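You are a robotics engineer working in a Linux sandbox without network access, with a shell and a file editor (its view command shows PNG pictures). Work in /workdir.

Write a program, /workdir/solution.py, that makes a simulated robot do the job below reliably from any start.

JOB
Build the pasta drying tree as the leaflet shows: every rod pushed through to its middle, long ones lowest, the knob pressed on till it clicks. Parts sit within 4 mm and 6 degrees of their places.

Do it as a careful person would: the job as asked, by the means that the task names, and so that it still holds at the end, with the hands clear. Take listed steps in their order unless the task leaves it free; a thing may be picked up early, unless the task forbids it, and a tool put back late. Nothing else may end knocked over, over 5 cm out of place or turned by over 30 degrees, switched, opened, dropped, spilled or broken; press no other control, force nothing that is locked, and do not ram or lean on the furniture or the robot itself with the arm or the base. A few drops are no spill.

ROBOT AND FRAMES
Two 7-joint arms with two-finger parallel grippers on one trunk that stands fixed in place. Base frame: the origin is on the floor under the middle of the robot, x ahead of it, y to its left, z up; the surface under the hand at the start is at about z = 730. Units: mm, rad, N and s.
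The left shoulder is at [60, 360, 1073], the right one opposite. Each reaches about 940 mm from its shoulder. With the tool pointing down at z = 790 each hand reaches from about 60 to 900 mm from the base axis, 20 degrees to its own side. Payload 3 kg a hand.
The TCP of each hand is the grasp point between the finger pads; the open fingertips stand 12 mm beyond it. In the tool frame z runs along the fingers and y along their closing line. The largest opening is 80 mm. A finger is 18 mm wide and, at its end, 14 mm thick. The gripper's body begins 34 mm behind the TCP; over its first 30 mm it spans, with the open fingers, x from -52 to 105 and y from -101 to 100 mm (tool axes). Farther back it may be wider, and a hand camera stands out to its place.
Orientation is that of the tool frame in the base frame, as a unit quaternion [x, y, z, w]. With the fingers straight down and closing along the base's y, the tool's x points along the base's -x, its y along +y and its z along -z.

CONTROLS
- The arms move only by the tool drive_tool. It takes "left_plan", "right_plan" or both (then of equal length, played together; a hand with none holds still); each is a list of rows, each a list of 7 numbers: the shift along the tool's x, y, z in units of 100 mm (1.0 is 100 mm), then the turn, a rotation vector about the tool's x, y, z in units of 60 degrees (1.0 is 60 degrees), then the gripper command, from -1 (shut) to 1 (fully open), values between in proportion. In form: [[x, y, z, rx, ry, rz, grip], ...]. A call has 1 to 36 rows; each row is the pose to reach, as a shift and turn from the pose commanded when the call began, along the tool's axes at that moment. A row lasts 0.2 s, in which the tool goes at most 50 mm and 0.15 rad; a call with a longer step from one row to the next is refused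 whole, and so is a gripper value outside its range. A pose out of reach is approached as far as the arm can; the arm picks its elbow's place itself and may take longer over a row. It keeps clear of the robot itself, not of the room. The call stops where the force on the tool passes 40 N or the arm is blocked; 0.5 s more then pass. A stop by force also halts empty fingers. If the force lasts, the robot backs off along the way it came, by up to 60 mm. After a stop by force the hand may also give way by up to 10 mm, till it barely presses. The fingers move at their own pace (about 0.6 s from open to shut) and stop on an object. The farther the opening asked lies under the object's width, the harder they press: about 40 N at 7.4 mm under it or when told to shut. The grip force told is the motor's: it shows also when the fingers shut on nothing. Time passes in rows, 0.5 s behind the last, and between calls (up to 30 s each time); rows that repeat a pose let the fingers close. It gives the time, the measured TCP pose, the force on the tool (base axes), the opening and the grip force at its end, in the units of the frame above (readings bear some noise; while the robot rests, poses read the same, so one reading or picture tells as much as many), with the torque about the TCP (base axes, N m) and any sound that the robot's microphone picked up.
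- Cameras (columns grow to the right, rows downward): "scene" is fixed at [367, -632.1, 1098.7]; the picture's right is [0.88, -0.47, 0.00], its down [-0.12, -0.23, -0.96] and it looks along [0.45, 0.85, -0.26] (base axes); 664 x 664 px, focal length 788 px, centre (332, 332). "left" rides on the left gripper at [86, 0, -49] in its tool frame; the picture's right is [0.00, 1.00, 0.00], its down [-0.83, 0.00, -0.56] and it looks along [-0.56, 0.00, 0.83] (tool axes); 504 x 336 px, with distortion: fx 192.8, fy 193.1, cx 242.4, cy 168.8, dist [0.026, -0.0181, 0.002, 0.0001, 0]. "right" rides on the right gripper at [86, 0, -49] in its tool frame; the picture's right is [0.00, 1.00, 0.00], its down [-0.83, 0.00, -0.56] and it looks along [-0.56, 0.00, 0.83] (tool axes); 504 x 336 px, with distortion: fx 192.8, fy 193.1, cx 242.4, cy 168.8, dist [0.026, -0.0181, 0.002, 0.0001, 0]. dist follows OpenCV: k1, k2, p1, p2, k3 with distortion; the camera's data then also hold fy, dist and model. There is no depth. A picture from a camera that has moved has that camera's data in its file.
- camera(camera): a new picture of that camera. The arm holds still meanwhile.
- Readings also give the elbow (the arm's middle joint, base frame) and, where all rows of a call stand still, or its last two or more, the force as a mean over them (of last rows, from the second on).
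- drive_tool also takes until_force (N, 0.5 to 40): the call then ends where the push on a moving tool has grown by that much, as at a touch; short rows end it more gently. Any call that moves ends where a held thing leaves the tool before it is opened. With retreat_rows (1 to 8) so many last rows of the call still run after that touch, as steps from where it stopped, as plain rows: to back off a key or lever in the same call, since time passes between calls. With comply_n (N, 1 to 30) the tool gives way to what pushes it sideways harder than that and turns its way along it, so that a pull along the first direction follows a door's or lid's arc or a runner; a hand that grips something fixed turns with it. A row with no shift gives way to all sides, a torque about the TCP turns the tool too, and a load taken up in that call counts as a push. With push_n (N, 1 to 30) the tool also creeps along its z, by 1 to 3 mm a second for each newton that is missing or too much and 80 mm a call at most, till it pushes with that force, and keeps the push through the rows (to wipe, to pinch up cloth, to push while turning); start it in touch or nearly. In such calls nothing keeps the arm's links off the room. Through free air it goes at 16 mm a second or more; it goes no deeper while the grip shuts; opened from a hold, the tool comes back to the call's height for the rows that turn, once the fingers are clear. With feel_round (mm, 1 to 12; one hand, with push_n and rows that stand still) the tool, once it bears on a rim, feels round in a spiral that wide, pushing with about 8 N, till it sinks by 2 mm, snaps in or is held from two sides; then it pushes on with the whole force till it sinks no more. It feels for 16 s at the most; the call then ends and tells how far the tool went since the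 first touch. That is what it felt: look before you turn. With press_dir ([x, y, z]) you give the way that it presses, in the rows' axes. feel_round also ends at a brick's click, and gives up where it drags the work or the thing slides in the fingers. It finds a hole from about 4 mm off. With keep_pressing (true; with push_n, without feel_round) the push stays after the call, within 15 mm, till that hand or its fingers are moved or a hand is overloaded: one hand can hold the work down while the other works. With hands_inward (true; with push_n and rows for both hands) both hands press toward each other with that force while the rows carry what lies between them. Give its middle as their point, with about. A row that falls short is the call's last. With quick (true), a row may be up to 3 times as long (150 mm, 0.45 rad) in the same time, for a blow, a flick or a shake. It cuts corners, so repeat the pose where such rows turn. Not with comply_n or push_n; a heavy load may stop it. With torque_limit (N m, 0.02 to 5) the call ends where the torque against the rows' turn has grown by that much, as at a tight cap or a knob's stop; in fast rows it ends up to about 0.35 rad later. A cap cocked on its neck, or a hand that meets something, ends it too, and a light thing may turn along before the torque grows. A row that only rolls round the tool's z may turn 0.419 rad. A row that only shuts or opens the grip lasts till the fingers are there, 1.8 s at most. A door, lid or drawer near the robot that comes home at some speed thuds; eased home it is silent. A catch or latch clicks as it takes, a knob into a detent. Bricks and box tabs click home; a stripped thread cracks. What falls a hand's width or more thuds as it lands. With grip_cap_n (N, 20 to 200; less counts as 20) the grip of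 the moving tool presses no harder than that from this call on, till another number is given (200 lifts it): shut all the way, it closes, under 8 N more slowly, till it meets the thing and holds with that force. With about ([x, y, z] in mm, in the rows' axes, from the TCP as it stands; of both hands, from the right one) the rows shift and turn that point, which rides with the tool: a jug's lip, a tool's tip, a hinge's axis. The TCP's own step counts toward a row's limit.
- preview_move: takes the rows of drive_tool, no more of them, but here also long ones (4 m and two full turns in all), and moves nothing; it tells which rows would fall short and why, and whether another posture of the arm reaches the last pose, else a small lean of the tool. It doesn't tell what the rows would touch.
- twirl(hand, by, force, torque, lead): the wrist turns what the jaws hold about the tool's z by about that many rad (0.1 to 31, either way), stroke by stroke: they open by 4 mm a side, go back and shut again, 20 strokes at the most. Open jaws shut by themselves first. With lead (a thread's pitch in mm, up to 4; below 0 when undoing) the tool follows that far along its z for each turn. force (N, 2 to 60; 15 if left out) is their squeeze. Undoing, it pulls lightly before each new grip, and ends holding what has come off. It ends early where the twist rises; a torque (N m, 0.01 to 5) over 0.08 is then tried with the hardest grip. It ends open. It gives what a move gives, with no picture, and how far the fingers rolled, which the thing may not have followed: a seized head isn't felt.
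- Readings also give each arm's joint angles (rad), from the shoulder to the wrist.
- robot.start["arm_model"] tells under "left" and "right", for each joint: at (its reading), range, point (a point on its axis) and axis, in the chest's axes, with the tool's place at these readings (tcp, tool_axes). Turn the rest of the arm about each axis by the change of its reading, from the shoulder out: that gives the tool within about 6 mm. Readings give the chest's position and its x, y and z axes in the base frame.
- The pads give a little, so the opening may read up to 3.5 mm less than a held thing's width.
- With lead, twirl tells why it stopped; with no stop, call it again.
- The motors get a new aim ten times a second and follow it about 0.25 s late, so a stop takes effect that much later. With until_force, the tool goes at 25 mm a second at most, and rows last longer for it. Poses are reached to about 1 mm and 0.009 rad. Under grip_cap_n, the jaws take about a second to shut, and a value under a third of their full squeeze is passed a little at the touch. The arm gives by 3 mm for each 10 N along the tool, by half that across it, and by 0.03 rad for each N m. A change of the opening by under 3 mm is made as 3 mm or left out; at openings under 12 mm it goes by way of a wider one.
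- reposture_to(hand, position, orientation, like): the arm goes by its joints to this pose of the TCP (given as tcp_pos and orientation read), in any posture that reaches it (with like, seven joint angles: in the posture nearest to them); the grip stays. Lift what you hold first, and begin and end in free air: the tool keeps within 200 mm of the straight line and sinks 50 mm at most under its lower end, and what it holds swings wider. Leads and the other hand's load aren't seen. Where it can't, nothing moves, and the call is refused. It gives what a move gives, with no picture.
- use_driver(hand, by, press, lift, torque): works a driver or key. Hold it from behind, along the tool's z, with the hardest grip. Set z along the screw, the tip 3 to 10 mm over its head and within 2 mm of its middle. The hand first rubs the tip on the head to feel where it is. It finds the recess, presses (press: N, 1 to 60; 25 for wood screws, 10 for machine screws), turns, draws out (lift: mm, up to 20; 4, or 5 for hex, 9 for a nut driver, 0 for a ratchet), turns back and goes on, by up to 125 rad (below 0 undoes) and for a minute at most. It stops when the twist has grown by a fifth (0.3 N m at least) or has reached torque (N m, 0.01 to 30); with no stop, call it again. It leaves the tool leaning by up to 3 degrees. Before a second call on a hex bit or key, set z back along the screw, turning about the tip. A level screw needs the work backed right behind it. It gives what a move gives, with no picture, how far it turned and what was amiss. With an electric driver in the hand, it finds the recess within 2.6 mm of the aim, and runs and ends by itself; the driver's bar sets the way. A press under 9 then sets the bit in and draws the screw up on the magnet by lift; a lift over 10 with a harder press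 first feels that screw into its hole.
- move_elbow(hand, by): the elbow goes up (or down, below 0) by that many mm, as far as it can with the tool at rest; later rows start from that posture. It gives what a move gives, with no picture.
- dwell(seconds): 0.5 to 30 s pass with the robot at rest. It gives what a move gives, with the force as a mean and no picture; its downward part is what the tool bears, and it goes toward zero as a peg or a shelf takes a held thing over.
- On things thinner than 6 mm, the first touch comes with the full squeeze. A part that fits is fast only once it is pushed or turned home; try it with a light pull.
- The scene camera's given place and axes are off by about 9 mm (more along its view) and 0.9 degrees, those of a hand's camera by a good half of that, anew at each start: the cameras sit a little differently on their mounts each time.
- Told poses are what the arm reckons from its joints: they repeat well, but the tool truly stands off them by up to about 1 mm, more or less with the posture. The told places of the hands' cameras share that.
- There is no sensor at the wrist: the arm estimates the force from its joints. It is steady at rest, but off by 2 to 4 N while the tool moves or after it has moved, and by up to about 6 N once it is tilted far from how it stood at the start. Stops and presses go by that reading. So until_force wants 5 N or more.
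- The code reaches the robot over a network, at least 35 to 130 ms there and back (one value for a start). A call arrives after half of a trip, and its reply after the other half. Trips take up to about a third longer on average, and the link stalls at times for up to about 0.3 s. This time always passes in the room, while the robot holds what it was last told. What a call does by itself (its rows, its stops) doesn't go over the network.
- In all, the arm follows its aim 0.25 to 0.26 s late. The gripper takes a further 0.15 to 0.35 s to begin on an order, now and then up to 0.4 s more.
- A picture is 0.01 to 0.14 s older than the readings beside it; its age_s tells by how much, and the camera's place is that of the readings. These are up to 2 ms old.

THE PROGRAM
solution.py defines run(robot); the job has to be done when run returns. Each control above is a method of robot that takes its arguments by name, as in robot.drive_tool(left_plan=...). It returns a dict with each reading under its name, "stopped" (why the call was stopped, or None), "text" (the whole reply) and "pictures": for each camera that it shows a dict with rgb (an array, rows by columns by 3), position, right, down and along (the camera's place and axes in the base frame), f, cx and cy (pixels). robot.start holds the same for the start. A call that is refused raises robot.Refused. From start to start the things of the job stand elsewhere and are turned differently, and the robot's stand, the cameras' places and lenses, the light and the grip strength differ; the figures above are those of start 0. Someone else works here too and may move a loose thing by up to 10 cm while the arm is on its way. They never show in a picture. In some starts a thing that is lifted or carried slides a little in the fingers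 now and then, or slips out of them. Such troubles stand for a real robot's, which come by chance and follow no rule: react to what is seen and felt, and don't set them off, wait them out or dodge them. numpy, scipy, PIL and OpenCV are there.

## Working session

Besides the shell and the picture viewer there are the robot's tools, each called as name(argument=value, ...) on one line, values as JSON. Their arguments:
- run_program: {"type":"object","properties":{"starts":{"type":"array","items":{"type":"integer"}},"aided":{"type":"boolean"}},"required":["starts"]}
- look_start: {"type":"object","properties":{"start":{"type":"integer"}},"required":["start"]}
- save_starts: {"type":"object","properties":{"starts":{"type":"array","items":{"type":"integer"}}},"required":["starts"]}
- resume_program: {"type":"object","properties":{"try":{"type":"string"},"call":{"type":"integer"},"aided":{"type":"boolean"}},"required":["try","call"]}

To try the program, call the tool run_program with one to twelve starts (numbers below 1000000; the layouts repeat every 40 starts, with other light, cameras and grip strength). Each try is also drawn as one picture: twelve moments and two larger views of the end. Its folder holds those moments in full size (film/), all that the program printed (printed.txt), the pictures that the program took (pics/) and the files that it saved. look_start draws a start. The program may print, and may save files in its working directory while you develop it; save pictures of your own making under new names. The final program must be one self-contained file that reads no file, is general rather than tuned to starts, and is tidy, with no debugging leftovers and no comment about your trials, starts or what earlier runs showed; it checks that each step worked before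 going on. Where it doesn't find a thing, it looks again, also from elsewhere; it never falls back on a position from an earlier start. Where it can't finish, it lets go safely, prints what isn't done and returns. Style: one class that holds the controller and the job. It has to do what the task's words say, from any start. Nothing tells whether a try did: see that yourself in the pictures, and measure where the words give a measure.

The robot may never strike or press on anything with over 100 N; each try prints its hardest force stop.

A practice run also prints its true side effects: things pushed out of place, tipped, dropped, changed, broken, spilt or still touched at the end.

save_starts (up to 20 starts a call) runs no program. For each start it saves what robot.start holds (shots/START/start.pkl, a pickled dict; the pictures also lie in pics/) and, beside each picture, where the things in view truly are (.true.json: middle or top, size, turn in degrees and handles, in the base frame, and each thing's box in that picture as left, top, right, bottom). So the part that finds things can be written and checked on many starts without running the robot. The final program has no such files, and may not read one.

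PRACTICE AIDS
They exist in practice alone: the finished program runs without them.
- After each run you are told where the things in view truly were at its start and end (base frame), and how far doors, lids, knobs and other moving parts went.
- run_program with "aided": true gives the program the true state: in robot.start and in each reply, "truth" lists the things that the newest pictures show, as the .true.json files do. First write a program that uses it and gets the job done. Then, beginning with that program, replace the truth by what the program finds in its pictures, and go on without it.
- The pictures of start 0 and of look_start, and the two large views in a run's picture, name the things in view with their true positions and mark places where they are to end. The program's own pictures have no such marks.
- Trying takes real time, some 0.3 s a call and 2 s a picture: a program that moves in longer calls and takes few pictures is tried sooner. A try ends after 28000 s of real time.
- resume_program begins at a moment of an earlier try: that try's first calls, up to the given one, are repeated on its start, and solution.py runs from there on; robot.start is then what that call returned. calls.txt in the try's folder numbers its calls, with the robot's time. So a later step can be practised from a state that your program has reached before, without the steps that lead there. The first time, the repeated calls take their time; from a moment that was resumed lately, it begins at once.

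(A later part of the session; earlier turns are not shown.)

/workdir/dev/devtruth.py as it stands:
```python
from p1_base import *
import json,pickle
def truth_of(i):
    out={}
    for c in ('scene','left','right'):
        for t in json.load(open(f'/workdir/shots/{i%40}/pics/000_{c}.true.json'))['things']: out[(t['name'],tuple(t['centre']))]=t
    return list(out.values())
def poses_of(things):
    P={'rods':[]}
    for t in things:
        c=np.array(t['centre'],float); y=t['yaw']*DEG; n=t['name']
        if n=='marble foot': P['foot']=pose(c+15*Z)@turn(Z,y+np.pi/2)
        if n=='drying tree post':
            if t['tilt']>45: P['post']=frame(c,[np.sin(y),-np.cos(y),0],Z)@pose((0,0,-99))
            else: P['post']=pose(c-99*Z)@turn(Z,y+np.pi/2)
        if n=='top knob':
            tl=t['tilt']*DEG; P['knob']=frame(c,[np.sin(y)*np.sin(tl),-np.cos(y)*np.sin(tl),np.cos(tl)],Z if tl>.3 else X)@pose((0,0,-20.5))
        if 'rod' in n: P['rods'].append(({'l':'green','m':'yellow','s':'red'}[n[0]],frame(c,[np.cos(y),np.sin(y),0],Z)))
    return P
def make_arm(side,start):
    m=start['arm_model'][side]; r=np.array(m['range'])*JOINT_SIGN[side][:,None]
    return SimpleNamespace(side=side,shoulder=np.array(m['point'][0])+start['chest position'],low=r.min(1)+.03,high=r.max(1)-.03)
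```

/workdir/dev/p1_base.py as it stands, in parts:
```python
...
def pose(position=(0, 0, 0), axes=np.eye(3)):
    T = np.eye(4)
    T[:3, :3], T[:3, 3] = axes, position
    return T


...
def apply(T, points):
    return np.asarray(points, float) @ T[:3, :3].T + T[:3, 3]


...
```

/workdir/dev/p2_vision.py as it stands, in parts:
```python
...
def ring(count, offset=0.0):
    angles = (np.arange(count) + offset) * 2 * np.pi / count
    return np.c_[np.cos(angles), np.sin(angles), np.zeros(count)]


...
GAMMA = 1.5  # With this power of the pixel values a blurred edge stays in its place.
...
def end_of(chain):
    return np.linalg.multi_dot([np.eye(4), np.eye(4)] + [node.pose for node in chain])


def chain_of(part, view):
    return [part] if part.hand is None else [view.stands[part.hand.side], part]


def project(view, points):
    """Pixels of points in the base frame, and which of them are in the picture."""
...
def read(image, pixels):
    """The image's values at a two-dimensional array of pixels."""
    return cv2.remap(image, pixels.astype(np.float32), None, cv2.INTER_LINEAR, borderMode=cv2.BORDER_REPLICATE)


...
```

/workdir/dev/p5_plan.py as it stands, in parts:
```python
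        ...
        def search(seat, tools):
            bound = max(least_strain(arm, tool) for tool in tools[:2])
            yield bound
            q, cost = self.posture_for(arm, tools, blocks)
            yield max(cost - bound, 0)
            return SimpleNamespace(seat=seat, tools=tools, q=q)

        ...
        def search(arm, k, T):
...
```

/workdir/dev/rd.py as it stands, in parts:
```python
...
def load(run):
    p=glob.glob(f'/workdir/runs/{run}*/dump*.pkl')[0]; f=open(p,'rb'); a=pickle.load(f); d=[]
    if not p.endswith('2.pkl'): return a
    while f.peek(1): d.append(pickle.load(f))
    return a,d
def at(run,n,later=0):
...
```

run_program(starts=[280,281,282,283,284,290,291,294,295,297], aided=true)

```text
start 280: the program ran to its end; ended at 623 s after 472 calls; force stops 0; side effects: none; picture: runs/044_start280/film.png
truly, at the start (base frame, mm): marble foot middle [757.0, 196.0, 757.0], turned -87.0 degrees; drying tree post middle [933.0, 276.0, 746.0], turned 157.0 degrees; long drying rod middle [772.0, -78.0, 759.0], turned 3.0 degrees; long drying rod middle [766.0, 42.0, 759.0], turned 3.0 degrees; medium drying rod middle [777.0, -158.0, 759.0], turned 3.0 degrees; medium drying rod middle [770.0, -38.0, 759.0], turned 3.0 degrees; short drying rod middle [768.0, 2.0, 759.0], turned 3.0 degrees; short drying rod middle [775.0, -118.0, 759.0], turned 3.0 degrees; top knob middle [692.0, 377.0, 757.0], turned 6.0 degrees; black work board middle [758.0, 186.0, 746.0], turned -87.0 degrees
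truly, at the end (base frame, mm): marble foot middle [758.0, 196.0, 757.0], turned -87.0 degrees; drying tree post middle [758.0, 196.0, 871.0], turned 93.0 degrees; long drying rod middle [758.0, 197.0, 873.0], turned 3.0 degrees; long drying rod middle [758.0, 196.0, 851.0], turned 93.0 degrees; medium drying rod middle [758.0, 196.0, 895.0], turned 93.0 degrees; medium drying rod middle [758.0, 196.0, 917.0], turned 3.0 degrees; short drying rod middle [758.0, 197.0, 939.0], turned 93.0 degrees; short drying rod middle [758.0, 196.0, 961.0], turned 3.0 degrees; top knob middle [758.0, 196.0, 1003.0], turned 130.0 degrees
The drying tree is built.

start 281: the program ran to its end; ended at 752 s after 526 calls; force stops 0; side effects: none; picture: runs/044_start281/film.png
truly, at the start (base frame, mm): marble foot middle [751.0, 194.0, 757.0], turned -88.0 degrees; drying tree post middle [778.0, 489.0, 758.0], turned -139.0 degrees; long drying rod middle [760.0, -80.0, 759.0], turned 2.0 degrees; long drying rod middle [756.0, 40.0, 759.0], turned 2.0 degrees; medium drying rod middle [763.0, -160.0, 759.0], turned 2.0 degrees; medium drying rod middle [759.0, -40.0, 759.0], turned 2.0 degrees; short drying rod middle [758.0, 0.0, 759.0], turned 2.0 degrees; short drying rod middle [761.0, -120.0, 759.0], turned 2.0 degrees; top knob middle [673.0, 510.0, 757.0], turned -43.0 degrees; black work board middle [752.0, 184.0, 746.0], turned -88.0 degrees
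truly, at the end (base frame, mm): marble foot middle [751.0, 195.0, 757.0], turned -88.0 degrees; drying tree post middle [752.0, 195.0, 871.0], turned 92.0 degrees; long drying rod middle [752.0, 194.0, 851.0], turned 92.0 degrees; long drying rod middle [751.0, 195.0, 873.0], turned 2.0 degrees; medium drying rod middle [752.0, 194.0, 895.0], turned 92.0 degrees; medium drying rod middle [751.0, 195.0, 917.0], turned 2.0 degrees; short drying rod middle [751.0, 195.0, 961.0], turned 2.0 degrees; short drying rod middle [752.0, 195.0, 939.0], turned 92.0 degrees; top knob middle [752.0, 195.0, 1003.0], turned 102.0 degrees
Setback: the post part did not come up; looking again.
Setback: the red part has slid to the fingertips; looking again.
The drying tree is built.

start 282: the program ran to its end; ended at 696 s after 523 calls; force stops 0; side effects: none; picture: runs/044_start282/film.png
truly, at the start (base frame, mm): marble foot middle [789.0, 137.0, 757.0], turned -89.0 degrees; drying tree post middle [813.0, 480.0, 758.0], turned -97.0 degrees; long drying rod middle [795.0, -138.0, 759.0], turned 1.0 degrees; long drying rod middle [792.0, -18.0, 759.0], turned 1.0 degrees; medium drying rod middle [796.0, -218.0, 759.0], turned 1.0 degrees; medium drying rod middle [794.0, -98.0, 759.0], turned 1.0 degrees; short drying rod middle [793.0, -58.0, 759.0], turned 1.0 degrees; short drying rod middle [795.0, -178.0, 759.0], turned 1.0 degrees; top knob middle [750.0, 310.0, 757.0], turned -33.0 degrees; black work board middle [789.0, 127.0, 746.0], turned -89.0 degrees
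truly, at the end (base frame, mm): marble foot middle [789.0, 137.0, 757.0], turned -89.0 degrees; drying tree post middle [789.0, 137.0, 871.0], turned 91.0 degrees; long drying rod middle [789.0, 137.0, 851.0], turned 91.0 degrees; long drying rod middle [789.0, 138.0, 873.0], turned 1.0 degrees; medium drying rod middle [789.0, 137.0, 895.0], turned 91.0 degrees; medium drying rod middle [789.0, 138.0, 917.0], turned 1.0 degrees; short drying rod middle [789.0, 138.0, 961.0], turned 1.0 degrees; short drying rod middle [789.0, 138.0, 939.0], turned 91.0 degrees; top knob middle [789.0, 137.0, 1003.0], turned -153.0 degrees
Setback: the knob part has been moved; looking again.
The drying tree is built.

start 283: the simulator could not run this start; take another

start 284: the program ran to its end; ended at 593 s after 463 calls; force stops 0; side effects: none; picture: runs/044_start284/film.png
truly, at the start (base frame, mm): marble foot middle [750.0, 80.0, 757.0], turned -89.0 degrees; drying tree post middle [877.0, 205.0, 758.0], turned 4.0 degrees; long drying rod middle [757.0, -195.0, 759.0], turned 1.0 degrees; long drying rod middle [754.0, -75.0, 759.0], turned 1.0 degrees; medium drying rod middle [758.0, -275.0, 759.0], turned 1.0 degrees; medium drying rod middle [756.0, -155.0, 759.0], turned 1.0 degrees; short drying rod middle [755.0, -115.0, 759.0], turned 1.0 degrees; short drying rod middle [758.0, -235.0, 759.0], turned 1.0 degrees; top knob middle [648.0, 244.0, 757.0], turned -83.0 degrees; black work board middle [751.0, 70.0, 746.0], turned -89.0 degrees
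truly, at the end (base frame, mm): marble foot middle [750.0, 80.0, 757.0], turned -89.0 degrees; drying tree post middle [750.0, 79.0, 871.0], turned 91.0 degrees; long drying rod middle [750.0, 80.0, 851.0], turned 91.0 degrees; long drying rod middle [751.0, 80.0, 873.0], turned 2.0 degrees; medium drying rod middle [750.0, 80.0, 895.0], turned 91.0 degrees; medium drying rod middle [750.0, 79.0, 917.0], turned 1.0 degrees; short drying rod middle [750.0, 80.0, 939.0], turned 91.0 degrees; short drying rod middle [751.0, 79.0, 961.0], turned 1.0 degrees; top knob middle [750.0, 79.0, 1003.0], turned 103.0 degrees
The drying tree is built.

start 290: the program ran to its end; ended at 592 s after 445 calls; force stops 0; side effects: none; picture: runs/044_start290/film.png
truly, at the start (base frame, mm): marble foot middle [787.0, 157.0, 757.0], turned -88.0 degrees; drying tree post middle [900.0, 294.0, 758.0], turned 23.0 degrees; long drying rod middle [796.0, -118.0, 759.0], turned 2.0 degrees; long drying rod middle [792.0, 2.0, 759.0], turned 2.0 degrees; medium drying rod middle [799.0, -198.0, 759.0], turned 2.0 degrees; medium drying rod middle [795.0, -78.0, 759.0], turned 2.0 degrees; short drying rod middle [794.0, -38.0, 759.0], turned 2.0 degrees; short drying rod middle [797.0, -158.0, 759.0], turned 2.0 degrees; top knob middle [686.0, 453.0, 757.0], turned 89.0 degrees
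truly, at the end (base frame, mm): marble foot middle [787.0, 157.0, 757.0], turned -88.0 degrees; drying tree post middle [787.0, 156.0, 871.0], turned 92.0 degrees; long drying rod middle [786.0, 157.0, 873.0], turned 2.0 degrees; long drying rod middle [788.0, 156.0, 851.0], turned 92.0 degrees; medium drying rod middle [787.0, 156.0, 895.0], turned 92.0 degrees; medium drying rod middle [788.0, 157.0, 917.0], turned 2.0 degrees; short drying rod middle [788.0, 157.0, 961.0], turned 2.0 degrees; short drying rod middle [788.0, 157.0, 939.0], turned 92.0 degrees; top knob middle [787.0, 156.0, 1003.0], turned 108.0 degrees
The drying tree is built.

start 291: the program ran to its end; ended at 736 s after 553 calls; force stops 0; side effects: none; picture: runs/044_start291/film.png
truly, at the start (base frame, mm): marble foot middle [743.0, 145.0, 757.0], turned -90.0 degrees; drying tree post middle [870.0, 210.0, 758.0], turned -7.0 degrees; long drying rod middle [742.0, -130.0, 759.0], turned 0.0 degrees; long drying rod middle [742.0, -10.0, 759.0], turned 0.0 degrees; medium drying rod middle [742.0, -210.0, 759.0], turned 0.0 degrees; medium drying rod middle [742.0, -90.0, 759.0], turned 0.0 degrees; short drying rod middle [742.0, -50.0, 759.0], turned 0.0 degrees; short drying rod middle [742.0, -170.0, 759.0], turned 0.0 degrees; top knob middle [730.0, 469.0, 757.0], turned 99.0 degrees; black work board middle [743.0, 135.0, 746.0], turned -90.0 degrees
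truly, at the end (base frame, mm): marble foot middle [795.0, 133.0, 757.0], turned -74.0 degrees; drying tree post middle [795.0, 133.0, 871.0], turned 106.0 degrees; long drying rod middle [793.0, 132.0, 873.0], turned 18.0 degrees; long drying rod middle [795.0, 131.0, 851.0], turned 107.0 degrees; medium drying rod middle [795.0, 131.0, 895.0], turned 107.0 degrees; medium drying rod middle [795.0, 132.0, 917.0], turned 16.0 degrees; short drying rod middle [795.0, 132.0, 961.0], turned 16.0 degrees; short drying rod middle [795.0, 133.0, 939.0], turned 106.0 degrees; top knob middle [795.0, 133.0, 1003.0], turned 120.0 degrees
Setback: the yellow part does not come into line; looking again.
The drying tree is built.

start 294: the simulator could not run this start; take another

start 295: the program ran to its end; ended at 737 s after 547 calls; force stops 0; side effects: none; picture: runs/044_start295/film.png
truly, at the start (base frame, mm): marble foot middle [792.0, 103.0, 757.0], turned -92.0 degrees; drying tree post middle [903.0, 353.0, 758.0], turned -12.0 degrees; long drying rod middle [781.0, -172.0, 759.0], turned -2.0 degrees; long drying rod middle [786.0, -52.0, 759.0], turned -2.0 degrees; medium drying rod middle [778.0, -252.0, 759.0], turned -2.0 degrees; medium drying rod middle [783.0, -132.0, 759.0], turned -2.0 degrees; short drying rod middle [784.0, -92.0, 759.0], turned -2.0 degrees; short drying rod middle [780.0, -212.0, 759.0], turned -2.0 degrees; top knob middle [756.0, 459.0, 757.0], turned -113.0 degrees
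truly, at the end (base frame, mm): marble foot middle [797.0, 102.0, 757.0], turned -92.0 degrees; drying tree post middle [797.0, 102.0, 871.0], turned 88.0 degrees; long drying rod middle [796.0, 103.0, 851.0], turned 88.0 degrees; long drying rod middle [796.0, 101.0, 873.0], turned 178.0 degrees; medium drying rod middle [797.0, 102.0, 917.0], turned -2.0 degrees; medium drying rod middle [796.0, 101.0, 895.0], turned 88.0 degrees; short drying rod middle [796.0, 103.0, 939.0], turned 88.0 degrees; short drying rod middle [797.0, 102.0, 961.0], turned -2.0 degrees; top knob middle [797.0, 102.0, 1003.0], turned 73.0 degrees
Setback: the green part does not go into its hole; looking again.
The drying tree is built.

start 297: the simulator could not run this start; take another
```

```bash
cd /workdir; ls runs/ | grep 044; for s in 283 294 297; do echo == $s; ls runs/044_start$s 2>/dev/null | head; tail -4 runs/044_start$s/log.txt 2>/dev/null | cut -c1-200; done; free -m; df -h /workdir | tail -1
```

```text
044_start280
044_start281
044_start282
044_start283
044_start284
044_start290
044_start291
044_start294
044_start295
044_start297
== 283
dump2.pkl
log.txt
pics
printed.txt
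solution.py
  31.0 SURVEY 31s [('foot', 729, 59, 772), ('leaflet', 1000, -13, 730), ('post', 826, 179, 866), ('green', 747, -95, 759), ('green', 760, -215, 759), ('yellow', 756, -175, 759), ('yellow', 770, -295, 
  31.0 plan knob NONE 24s
== 294
dump2.pkl
log.txt
pics
printed.txt
solution.py
  31.6 SURVEY 38s [('foot', 785, 130, 772), ('leaflet', 1005, 106, 730), ('post', 891, 196, 758), ('green', 809, -145, 759), ('green', 798, -25, 759), ('yellow', 805, -105, 759), ('yellow', 816, -225,
== 297
dump2.pkl
log.txt
pics
printed.txt
solution.py
  33.5 SURVEY 38s [('foot', 725, 64, 772), ('leaflet', 957, -31, 730), ('post', 811, 179, 758), ('green', 722, -91, 760), ('green', 720, -212, 760), ('yellow', 720, -172, 760), ('yellow', 718, -292, 7
  33.5 plan knob NONE 18s
               total        used        free      shared  buff/cache   available
Mem:            3984         343        3681          13         166        3640
Swap:              0           0           0
/dev/vda        252G   26G   56G  32% /
```

```bash
cd /workdir; grep -n "SETBACK" -B26 -A3 runs/044_start291/log.txt | grep -vE "took|route" | cut -c1-200
```

```text
65- 282.5  meas#44 out=82.0 tip [0.1 0.1] ang=0.24 s 0.47/69 0.54/75 0.36/24 0.45/98 0.53/31 0.52/182 base [742.2 144.7 896.6] F [-0.1 -1.8  1.1]
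66- 286.0  meas#45 out=45.3 tip [0.4 0.7] ang=0.22 s 0.53/80 0.55/69 0.45/44 0.45/97 0.59/33 0.51/177 base [742.2 144.6 896.6] F [ 0.3 -0.9  0.6]
67- 289.8  meas#46 out=10.1 tip [-0.2  0.3] ang=0.25 s 0.53/78 0.54/62 0.42/58 0.45/97 0.58/36 0.52/176 base [742.  144.7 896.5] F [-0.6 -1.   0.9]
68- 292.2  meas#47 out=-0.6 tip [-0.  -0.1] ang=0.21 s 0.53/76 0.53/59 0.42/60 0.45/97 0.61/38 0.51/176 base [742.  144.7 896.5] F [-1.2 -1.9  0.2]
69- 297.0  meas#48 out=-0.5 tip [-0.8  0.5] ang=0.24 s 0.54/114 0.32/61 0.46/68 0.44/97 0.35/50 0.54/177 base [742.3 144.6 896.4] F 
70- 297.0 DO a yellow rod into bore 4
71- 297.0 plan yellow right at83 tilt15 cam+1 lean0 op28 c1.2 0s at [659.9 -90.2 762.5]
72- 303.1  refit#49 yellow  s=0.51 n=188 moved [0.8 0.6 1.2] [-0.2  0.1 -0. ]
73- 306.6  refit#50 yellow  s=0.50 n=166 moved [ 0.2  0.2 -0.3] [ 0.  -0.1 -0. ]
75- 313.6  refit#51 yellow held s=0.24 n=134 moved [-4.1  0.5 -2.1] [-0.3 -0.4  0. ]
77- 329.1  watch 0s cam [712.1 330.1 990.3] holder z [ 0.3  0.5 -0.8]
78- 329.1  refit#52 yellow held s=0.37 n=236 moved [-39.7  -0.1   4.2] [-0.  19.4  0. ]
79- 329.1  meas#52 out=157.8 tip [-66.2  36. ] ang=19.85 s 0.57/88 0.12/27 0.24/121 0.51/60 0.26/41 0.55/168 base [742.7 144.8 918.6] F [-2.6 -0.1  0.2]
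80- 334.4  meas#53 out=131.6 tip [-8.7  4.4] ang=2.64 s 0.42/106 0.17/24 0.36/122 0.53/60 0.50/79 0.55/165 base [742.8 144.9 918.7] F [-1.2 -0.1  1.6]
81- 336.8  meas#54 out=131.9 tip [-0.9  0.3] ang=0.37 s 0.44/106 0.15/24 0.37/123 0.52/60 0.51/81 0.55/164 base [742.8 144.8 918.7] F [-0.7 -1.  -0.1]
82- 339.7  meas#55 out=119.2 tip [0.1 0.2] ang=1.07 s 0.43/102 0.16/24 0.39/113 0.14/61 0.49/81 0.26/164 base [742.5 144.8 918.7] F [-3.7 -0.5  0.6]
83- 344.5  meas#56 out=119.0 tip [3.5 9.6] ang=2.67 s 0.42/111 0.05/20 0.40/109 0.21/134 0.39/91 0.24/127 base [776.5 134.6 918.7] F [-7.7 -1.   1.5]
84- 344.5  refit#57 yellow held s=0.39 n=232 moved [ 0.3 -0.  -0.5] [-0.  -0.1 -0. ]
85- 344.5  meas#57 out=118.0 tip [4.1 8.6] ang=10.63 s 0.43/110 0.07/18 0.39/109 0.16/62 0.42/57 0.33/113 base [777.4 135.2 918.7] F [-7.7 -1.   1.5]
86- 353.3  meas#58 out=125.7 tip [1.3 2.1] ang=2.12 s 0.49/111 0.08/26 0.46/110 0.43/63 0.48/87 0.50/110 base [783.5 133.7 918.6] F [-6.5  0.2  1.4]
87- 358.0  meas#59 out=125.6 tip [1.2 1.8] ang=1.52 s 0.50/111 0.10/30 0.52/104 0.45/59 0.47/86 0.48/101 base [788.4 132.9 918.5] F [-6.6 -1.5  0.8]
88- 361.5  meas#60 out=125.5 tip [1.7 1.9] ang=2.48 s 0.50/110 0.13/34 0.53/103 0.33/55 0.50/81 0.16/29 base [792.6 132.3 918.6] F [-5.6 -1.4  1.1]
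89- 365.1  meas#61 out=124.8 tip [1.4 0.4] ang=1.97 s 0.49/109 0.14/31 0.52/98 0.25/55 0.48/82 0.19/23 base [795.5 132.4 918.7] F [-6.7 -1.5  2. ]
90- 367.6  meas#62 out=124.8 tip [1.4 1.4] ang=1.74 s 0.46/108 0.15/34 0.52/97 0.24/54 0.51/83 0.21/27 base [798.2 131.7 918.7] F [-6.7 -0.9  0.4]
91: 374.3 SETBACK the yellow part does not come into line ['do', 'push_home', 'align']
92- 426.5  refit#69 post  s=0.40 n=705 moved [ 4.6 -1.2  0.1] [0.6 0.9 1.9]
93- 426.5  refit#69 green  s=0.27 n=429 moved [-0.3  3.1 -0.8] [ 0.9 -0.1 -0. ]
94- 426.5  refit#69 green  s=0.53 n=613 moved [-1.1  1.   6.8] [3. 1. 0.]
```

```bash
cd /workdir/dev; dmesg 2>/dev/null | grep -i -E "oom|killed" | tail -5; python3 rd.py 044_start291 1 54 55; tail -c 300 ../runs/044_start283/printed.txt; ls -la ../runs/044_start283 ../runs/044_start294 ../runs/044_start297 | grep -E "log|dump|print"
```

```text
-rw-r--r--   1 agent agent 9070347 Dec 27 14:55 dump2.pkl
-rw-r--r--   1 agent agent     347 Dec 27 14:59 log.txt
-rw-r--r--   1 agent agent       0 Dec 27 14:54 printed.txt
-rw-r--r--   1 agent agent 9070343 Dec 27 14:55 dump2.pkl
-rw-r--r--   1 agent agent     322 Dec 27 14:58 log.txt
-rw-r--r--   1 agent agent       0 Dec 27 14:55 printed.txt
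-rw-r--r--   1 agent agent 9070342 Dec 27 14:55 dump2.pkl
-rw-r--r--   1 agent agent     347 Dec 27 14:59 log.txt
-rw-r--r--   1 agent agent       0 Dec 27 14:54 printed.txt
```

View /workdir/dev/v/m.png

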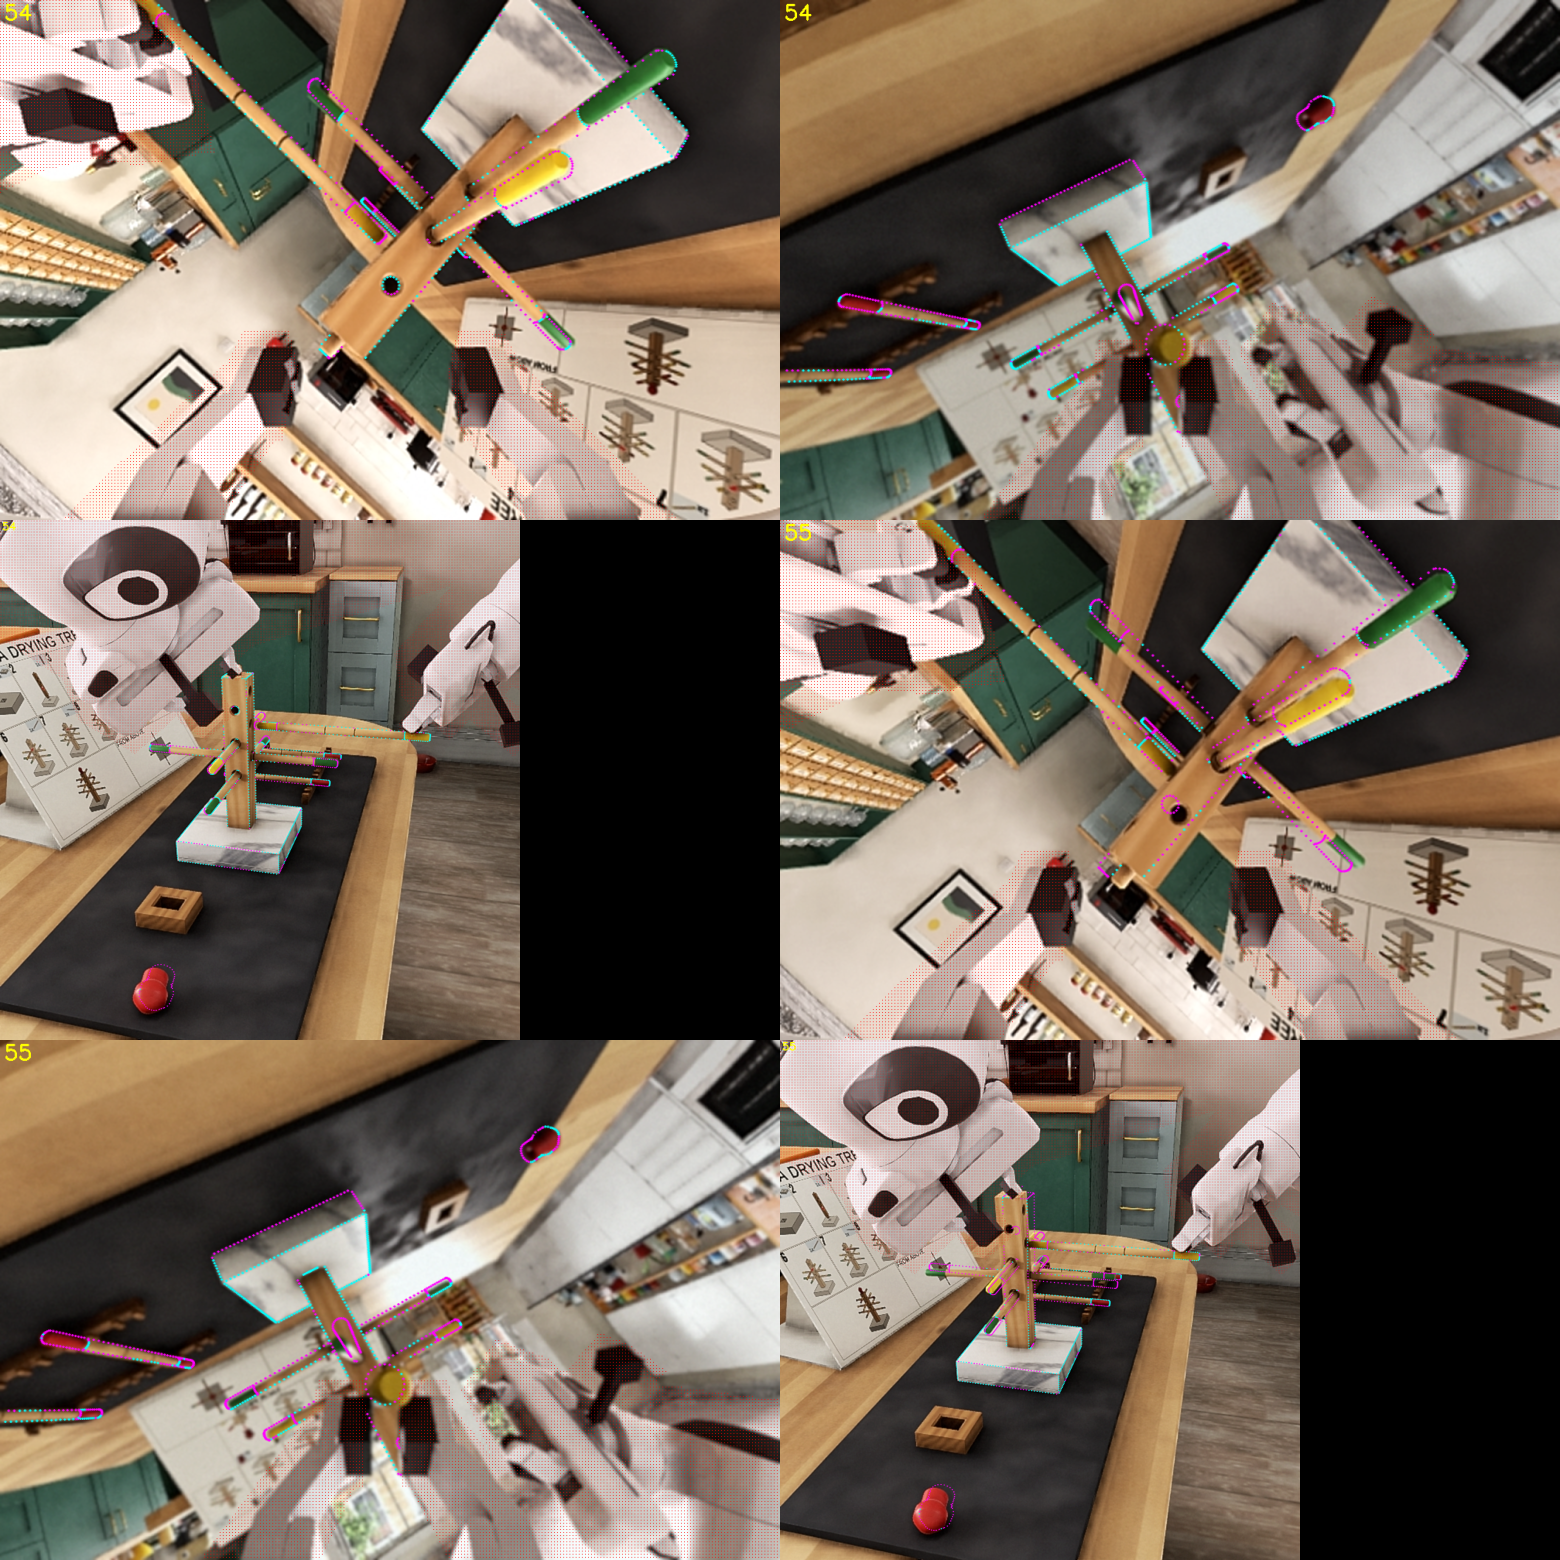

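```bash
cd /workdir/dev; cat > t41.py <<'E'
from rd import *
ims=[]
for n,k,pt in ((53,1,0),(54,1,0),(55,1,0),(54,0,1),(55,0,1),(56,0,1)):
    s,V=at('044_start291',n,1); v=V[k]; rod=s.arms['right'].held; T=end_of(chain_of(rod,v))
    c=project(v,apply(T,[(0,0,-100 if pt else 0)]))[0][0]
    im=np.uint8(255*v.rgb**(1/GAMMA)); x,y=int(c[0]),int(c[1]); r=40
    im=cv2.resize(np.pad(im,((r,r),(r,r),(0,0)))[y:y+2*r,x:x+2*r],None,fx=5,fy=5,interpolation=cv2.INTER_CUBIC)
    for z in (-110,110):
        for p in project(v,apply(T,ring(16)*5+z*Z))[0]: cv2.circle(im,tuple(((p-(x-r,y-r)+.5)*5).astype(int)),1,(255,0,255) if z>0 else (0,255,255),-1)
    ims.append(im)
    if k==1: print(n,rod.pose[:3,3],rod.pose[:3,2],s.arms['right'].width)
cv2.imwrite('v/m.png',np.vstack([np.hstack(ims[:3]),np.hstack(ims[3:])])[...,::-1])
E
python3 t41.py; grep -n "SETBACK" -B22 ../runs/044_start295/log.txt | grep -vE "took|route" | cut -c1-190
```

```text
53 [-62.55  -0.02  65.14] [ 0.8  0.  -0.6] 8.5
54 [-62.23   0.03  65.21] [ 0.8  0.  -0.6] 8.5
55 [-62.27   0.01  65.06] [ 0.8  0.  -0.6] 8.5
41- 210.9  refit#29 green held s=0.49 n=203 moved [-0.5 -0.   2. ] [-0.1  0.1 -0. ]
43- 223.8  watch 0s cam [768.4 -62.5 984. ] holder z [ 0.2 -0.3 -0.9]
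44- 223.8  refit#30 green held s=0.40 n=294 moved [-28.4  -0.  -30.9] [0.  9.5 0. ]
45- 223.8  meas#30 out=142.4 tip [-50.1 -12.3] ang=9.77 s 0.44/55 0.47/121 0.25/120 0.49/47 0.52/93 0.56/68 base [791.9 102.8 875. ] F [-0.9 -0.9  0.2]
46- 228.9  meas#31 out=151.9 tip [-9.4 -1.5] ang=2.22 s 0.41/52 0.45/129 0.35/126 0.45/71 0.52/92 0.57/68 base [792.  102.7 875. ] F [-0.3 -1.3 -0.5]
47- 231.3  meas#32 out=152.2 tip [ 0.4 -0.5] ang=0.22 s 0.43/52 0.47/129 0.35/127 0.51/71 0.51/92 0.57/64 base [791.9 102.8 875. ] F [-0.6 -0.1  0.6]
48- 234.3  drive left False stopped in row 3 (left hand): the force on the tool changed by as much as was asked; the c [] F [-0.3 -2.   0.4] left 4.4 w 8.5 []
49- 234.3  meas#33 out=146.8 tip [ 0.2 -0.9] ang=1.69 s 0.41/53 0.46/129 0.38/122 0.49/80 0.52/90 0.55/56 base [796.5 102.5 875.1] F [-0.3 -2.   0.4]
50- 241.9  watch 0s cam [637.8 -23.9 952.3] holder z [ 0.4 -0.3 -0.9]
51- 241.9  refit#35 green held s=0.43 n=364 moved [0.6 0.2 1. ] [ 0.1  0.  -0. ]
52- 241.9  meas#35 out=164.0 tip [1.6 1.2] ang=0.38 s 0.43/53 0.35/64 0.41/121 0.50/64 0.55/251 0.41/25 base [793.8 102.5 875.3] F [-1.5 -0.4  0.7]
53- 246.6  meas#36 out=151.6 tip [ 1.  -0.1] ang=0.33 s 0.42/53 0.34/69 0.42/115 0.53/71 0.57/245 0.42/25 base [793.8 102.5 875.5] F [-0.1 -0.8 -1.7]
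54- 249.9  drive left False stopped in row 3 (left hand): the force on the tool changed by as much as was asked; the c [] F [1.1 0.5 0.4] left 4.4 w 8.5 []
55- 249.9  meas#37 out=146.6 tip [ 1.1 -0.4] ang=2.13 s 0.42/54 0.33/71 0.42/107 0.51/80 0.54/256 0.44/30 base [798.1 102.1 875.7] F [1.1 0.5 0.4]
56- 255.4  watch 0s cam [719.7 -74.6 949.7] holder z [ 0.4 -0.2 -0.9]
57- 255.4  refit#39 green held s=0.39 n=325 moved [0.  0.1 0. ] [ 0.   0.1 -0. ]
58- 255.4  meas#39 out=162.4 tip [1.9 2.1] ang=0.44 s 0.43/54 0.46/82 0.43/126 0.50/63 0.53/169 0.62/199 base [795.2 102.3 875.5] F [-0.8  0.7 -1.6]
59- 259.2  meas#40 out=151.9 tip [-0.9  0.5] ang=0.29 s 0.41/54 0.41/84 0.43/126 0.47/71 0.54/165 0.62/194 base [795.5 102.5 875.6] F [-1.   1.7  0.2]
60- 262.4  drive left False stopped in row 3 (left hand): the force on the tool changed by as much as was asked; the c [] F [-1.6  0.7 -0.2] left 3.4 w 8.5 []
61- 262.4  meas#41 out=145.9 tip [-1.3  0.8] ang=1.37 s 0.40/54 0.41/84 0.43/123 0.49/79 0.52/184 0.61/197 base [799.2 102.2 875.7] F [-1.6  0.7 -0.2]
62: 266.0 SETBACK the green part does not go into its hole ['do', 'enter']
```

View /workdir/dev/v/m.png

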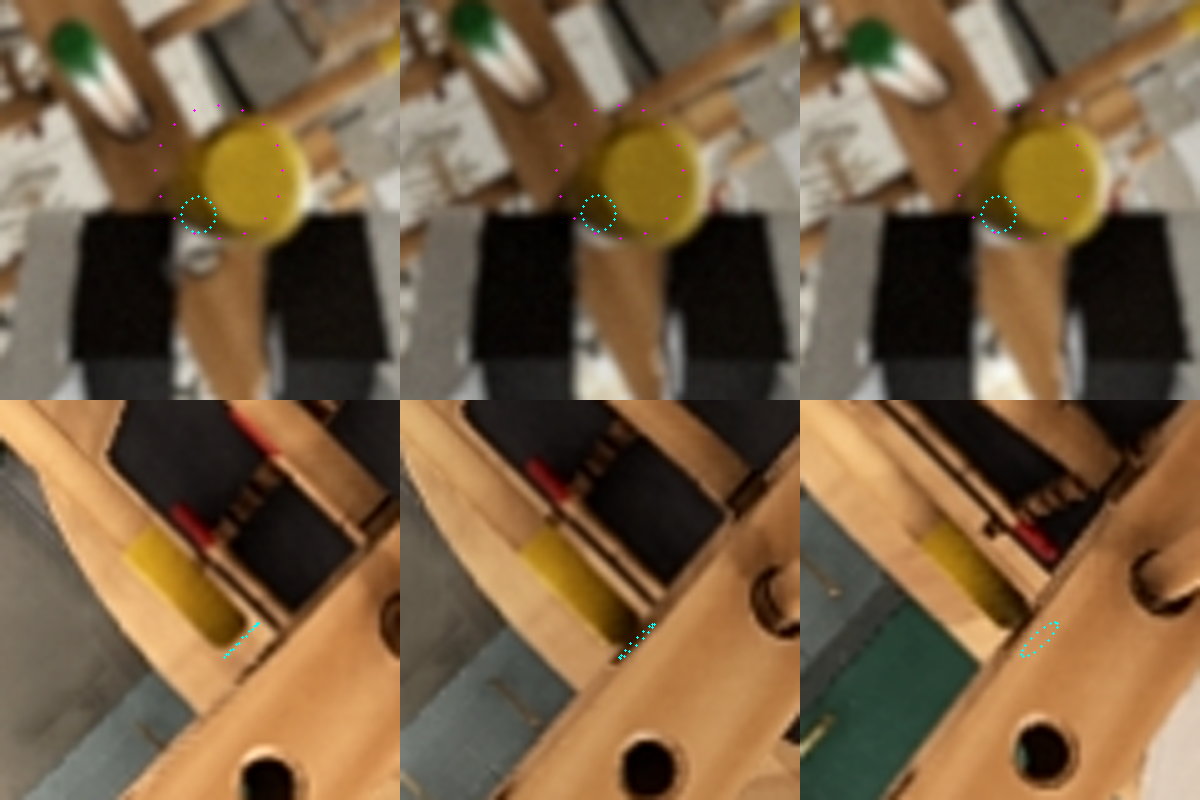

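```bash
cd /workdir/dev; cat > t42.py <<'E'
import pickle,glob,re,sys,numpy as np
for p in sorted(glob.glob('/workdir/runs/03[69]_*/dump*.pkl')+glob.glob('/workdir/runs/04[014]_*/dump2.pkl')):
    f=open(p,'rb'); S=[]
    try:
        a=pickle.load(f)
        if p.endswith('2.pkl'):
            while f.peek(1): S.append(pickle.load(f)[1])
        else: S=[x[1] for x in a[1]]; del a
    except Exception as e: pass
    log=open(p.rsplit('/',1)[0]+'/log.txt').read(); last=None
    for n,st in enumerate(S):
        for k,T,h in st['parts']:
            if h and k in('green','yellow','red'):
                z=T[:3,2]; nn=np.array((-z[2],0,z[0])); nn*=np.sign(nn[2]); d=nn@T[:3,3]; depth=12*abs(nn[2])+9*abs(nn[0])-d
                m=re.search(rf'meas#{n-1} out=(\S+) tip (\[.*?\]) ang=(\S+)',log)
                if depth<8 and m and float(m.group(1))>80 and (last is None or n-last>6):
                    last=n; outs=[(re.search(rf'meas#{j} out=(\S+)',log) or [0,'-'])[1] for j in range(n-1,n+7)]
                    print(p[14:26],n,k,f'depth {depth:.1f} tilt {np.degrees(np.arcsin(nn[0])):.0f} w',st['arms'][h][2],*outs)
E
python3 t42.py; cat > t43.py <<'E'
from rd import *
import resource
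s,V=at(sys.argv[1],7,0) if 0 else (None,None)
start,dump=load(sys.argv[1]); print(len(dump),[len(d[1]['parts']) for d in dump])
E
python3 t43.py 044_start283; sed -n 1,40p t8.py | cut -c1-220
```

```text
039_start230 72 red depth 7.4 tilt 15 w 8.8 133.9 112.6 97.2 47.5 0.4 0.7 - -
039_start237 72 red depth 8.0 tilt 15 w 9.0 112.1 98.0 48.1 0.0 0.2 - - -
039_start239 73 red depth 8.0 tilt 15 w 9.0 99.6 48.0 -0.2 -0.2 - - - 43.1
039_start253 86 red depth 7.4 tilt 15 w 8.8 132.6 111.9 98.5 48.2 0.4 0.6 - -
040_start264 108 red depth 4.4 tilt 8 w 8.7 135.4 112.1 112.2 98.2 47.4 0.3 0.7 -
040_start268 89 red depth 4.2 tilt 16 w 8.8 133.5 112.0 98.1 49.0 -0.6 -0.5 - -
040_start269 98 yellow depth 4.0 tilt 6 w 8.7 154.6 132.6 117.2 67.6 17.5 -0.1 0.2 -
040_start269 120 red depth 7.6 tilt 15 w 9.0 98.3 48.5 -0.4 -0.3 - - - 42.2
041_start265 102 red depth 3.5 tilt 6 w 8.7 131.9 112.2 98.8 47.4 0.6 0.8 - -
041_start271 91 yellow depth 7.9 tilt 15 w 9.0 116.6 77.5 31.9 31.8 30.1 -2.0 -0.1 -0.2
041_start274 67 red depth 8.0 tilt 15 w 9.0 135.5 113.0 111.5 97.7 40.1 - - 40.5
044_start284 77 red depth 7.7 tilt 15 w 9.0 133.9 112.1 111.6 98.2 62.5 26.5 -0.2 -0.2
044_start290 64 red depth 8.0 tilt 15 w 8.9 133.6 111.6 98.2 62.3 26.4 -0.2 -0.1 -
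044_start290 74 red depth 6.9 tilt 15 w 8.9 133.3 112.6 98.2 62.4 26.5 -0.1 -0.2 -
044_start291 53 yellow depth 0.9 tilt 34 w 8.5 157.8 131.6 131.9 119.2 119.0 118.0 125.7 125.6
044_start291 60 yellow depth 1.1 tilt 34 w 8.5 125.6 125.5 124.8 124.8 - - - -
044_start291 74 yellow depth 6.3 tilt 15 w 8.7 153.6 132.2 122.5 112.1 76.6 40.2 4.8 -0.5
044_start295 31 green depth 1.6 tilt 25 w 8.5 142.4 151.9 152.2 146.8 - 164.0 151.6 146.6
044_start295 38 green depth 1.6 tilt 26 w 8.5 146.6 - 162.4 151.9 145.9 - - -
044_start295 54 green depth 4.4 tilt 6 w 8.5 176.3 152.1 137.8 102.3 65.6 29.8 0.4 0.5
8 [0, 0, 0, 0, 0, 0, 0, 0]
import sys,pickle,time,glob; sys.path.insert(0,'/workdir/dev')
exec(''.join(open(f'/workdir/dev/{f}.py').read() for f in ('p1_base','p2_vision','p3_motion','p4_look','p5_plan')))
from devtruth import truth_of
np.set_printoptions(precision=2,suppress=True,linewidth=200)
def world(i):
    start=pickle.load(open(f'/workdir/shots/{i}/start.pkl','rb'))
    s=PastaTree(SimpleNamespace(start=start)); d=glob.glob(f'/workdir/runs/01[78]_start{40+i}')
    if d: s.parts=[new_part(k,T) for k,T in pickle.load(open(d[0]+'/survey.pkl','rb'))[2]]; return s
    th=truth_of(i); P={}
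    for t in th:
        c=np.array(t['centre'],float); y=t['yaw']*DEG; n=t['name']
        if n=='marble foot': F=pose(c+15*Z)@turn(Z,y+np.pi/2); s.parts=[new_part('board',F@pose((0,-10,-30))),new_part('foot',F),new_part('leaflet',F@pose((225,-50,-42)))]+s.parts
        if n=='drying tree post': s.parts.append(new_part('post',frame(c,[np.sin(y),-np.cos(y),0],Z)@pose((0,0,-99)) if t['tilt']>45 else pose(c-99*Z)@turn(Z,y)))
        if n=='top knob': s.parts.append(new_part('knob',frame(c,[np.cos(y),np.sin(y),-.085],Z)@pose((0,0,-20.5))))
        if 'rod' in n: s.parts.append(new_part({'l':'green','m':'yellow','s':'red'}[n[0]],frame(c,[np.cos(y),np.sin(y),0],Z)))
    return s
def describe(p):
    G=p.grasp.pose; t=p.tools[1]
    return f"{p.arm.side[0]} at{G[2,3]:.0f} tilt{np.degrees(np.arcsin(-G[2,2])):.0f} cam{np.sign(G[2,0]):+.0f} lean{np.degrees(np.arcsin(t[2,1])):.0f} back{-(G[:3,2]@(G[:3,3]*(1,1,0)))/(1-G[2,2]**2):.0f} q4 {follow(p.arm
if __name__=='__main__':
  which=[int(x) for x in sys.argv[2].split(',')]
  for i in eval(sys.argv[1]):
    s=world(i); used=[]; out=[]
    for n,step in enumerate(STEPS):
        c=[p for p in s.parts if p.kind==step.kind and not among(p,used)]
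        if not c: out.append('missing'); break
        part=c[0]; used.append(part)
        if n in which:
            t=time.time(); seats=s.seats_for(step,part); plan,cost=s.plan_picking(part,seats)
            if plan is None or cost>9:
                t1=time.time()-t; rs=s.resting_seats(part); t2=time.time()-t; p2,c2=s.plan_picking(part,rs)
                out.append(f'{n}: RELOC {p2 and describe(p2)} c{c2:.1f} {t1:.0f}/{t2:.0f}/{time.time()-t:.0f}s')
            if plan is None: pass
            else:
                pl,c2=s.plan_placing(plan.arm,plan.grasp.pose,plan.grasp.opening,seats,s.obstacles(plan.arm,(part,s.other(plan.arm))))
                z=pl.tools[1][:3,2]
                out.append(f'{n}: {describe(plan)} >az{np.degrees(np.arctan2(z[1],z[0])):.0f} dn{np.degrees(np.arcsin(-z[2])):.0f} c{cost:.1f}/{c2:.1f} {time.time()-t:.0f}s')
        part.pose=s.find(step.base).pose@step.place
    print(i,' | '.join(out),flush=True)
```

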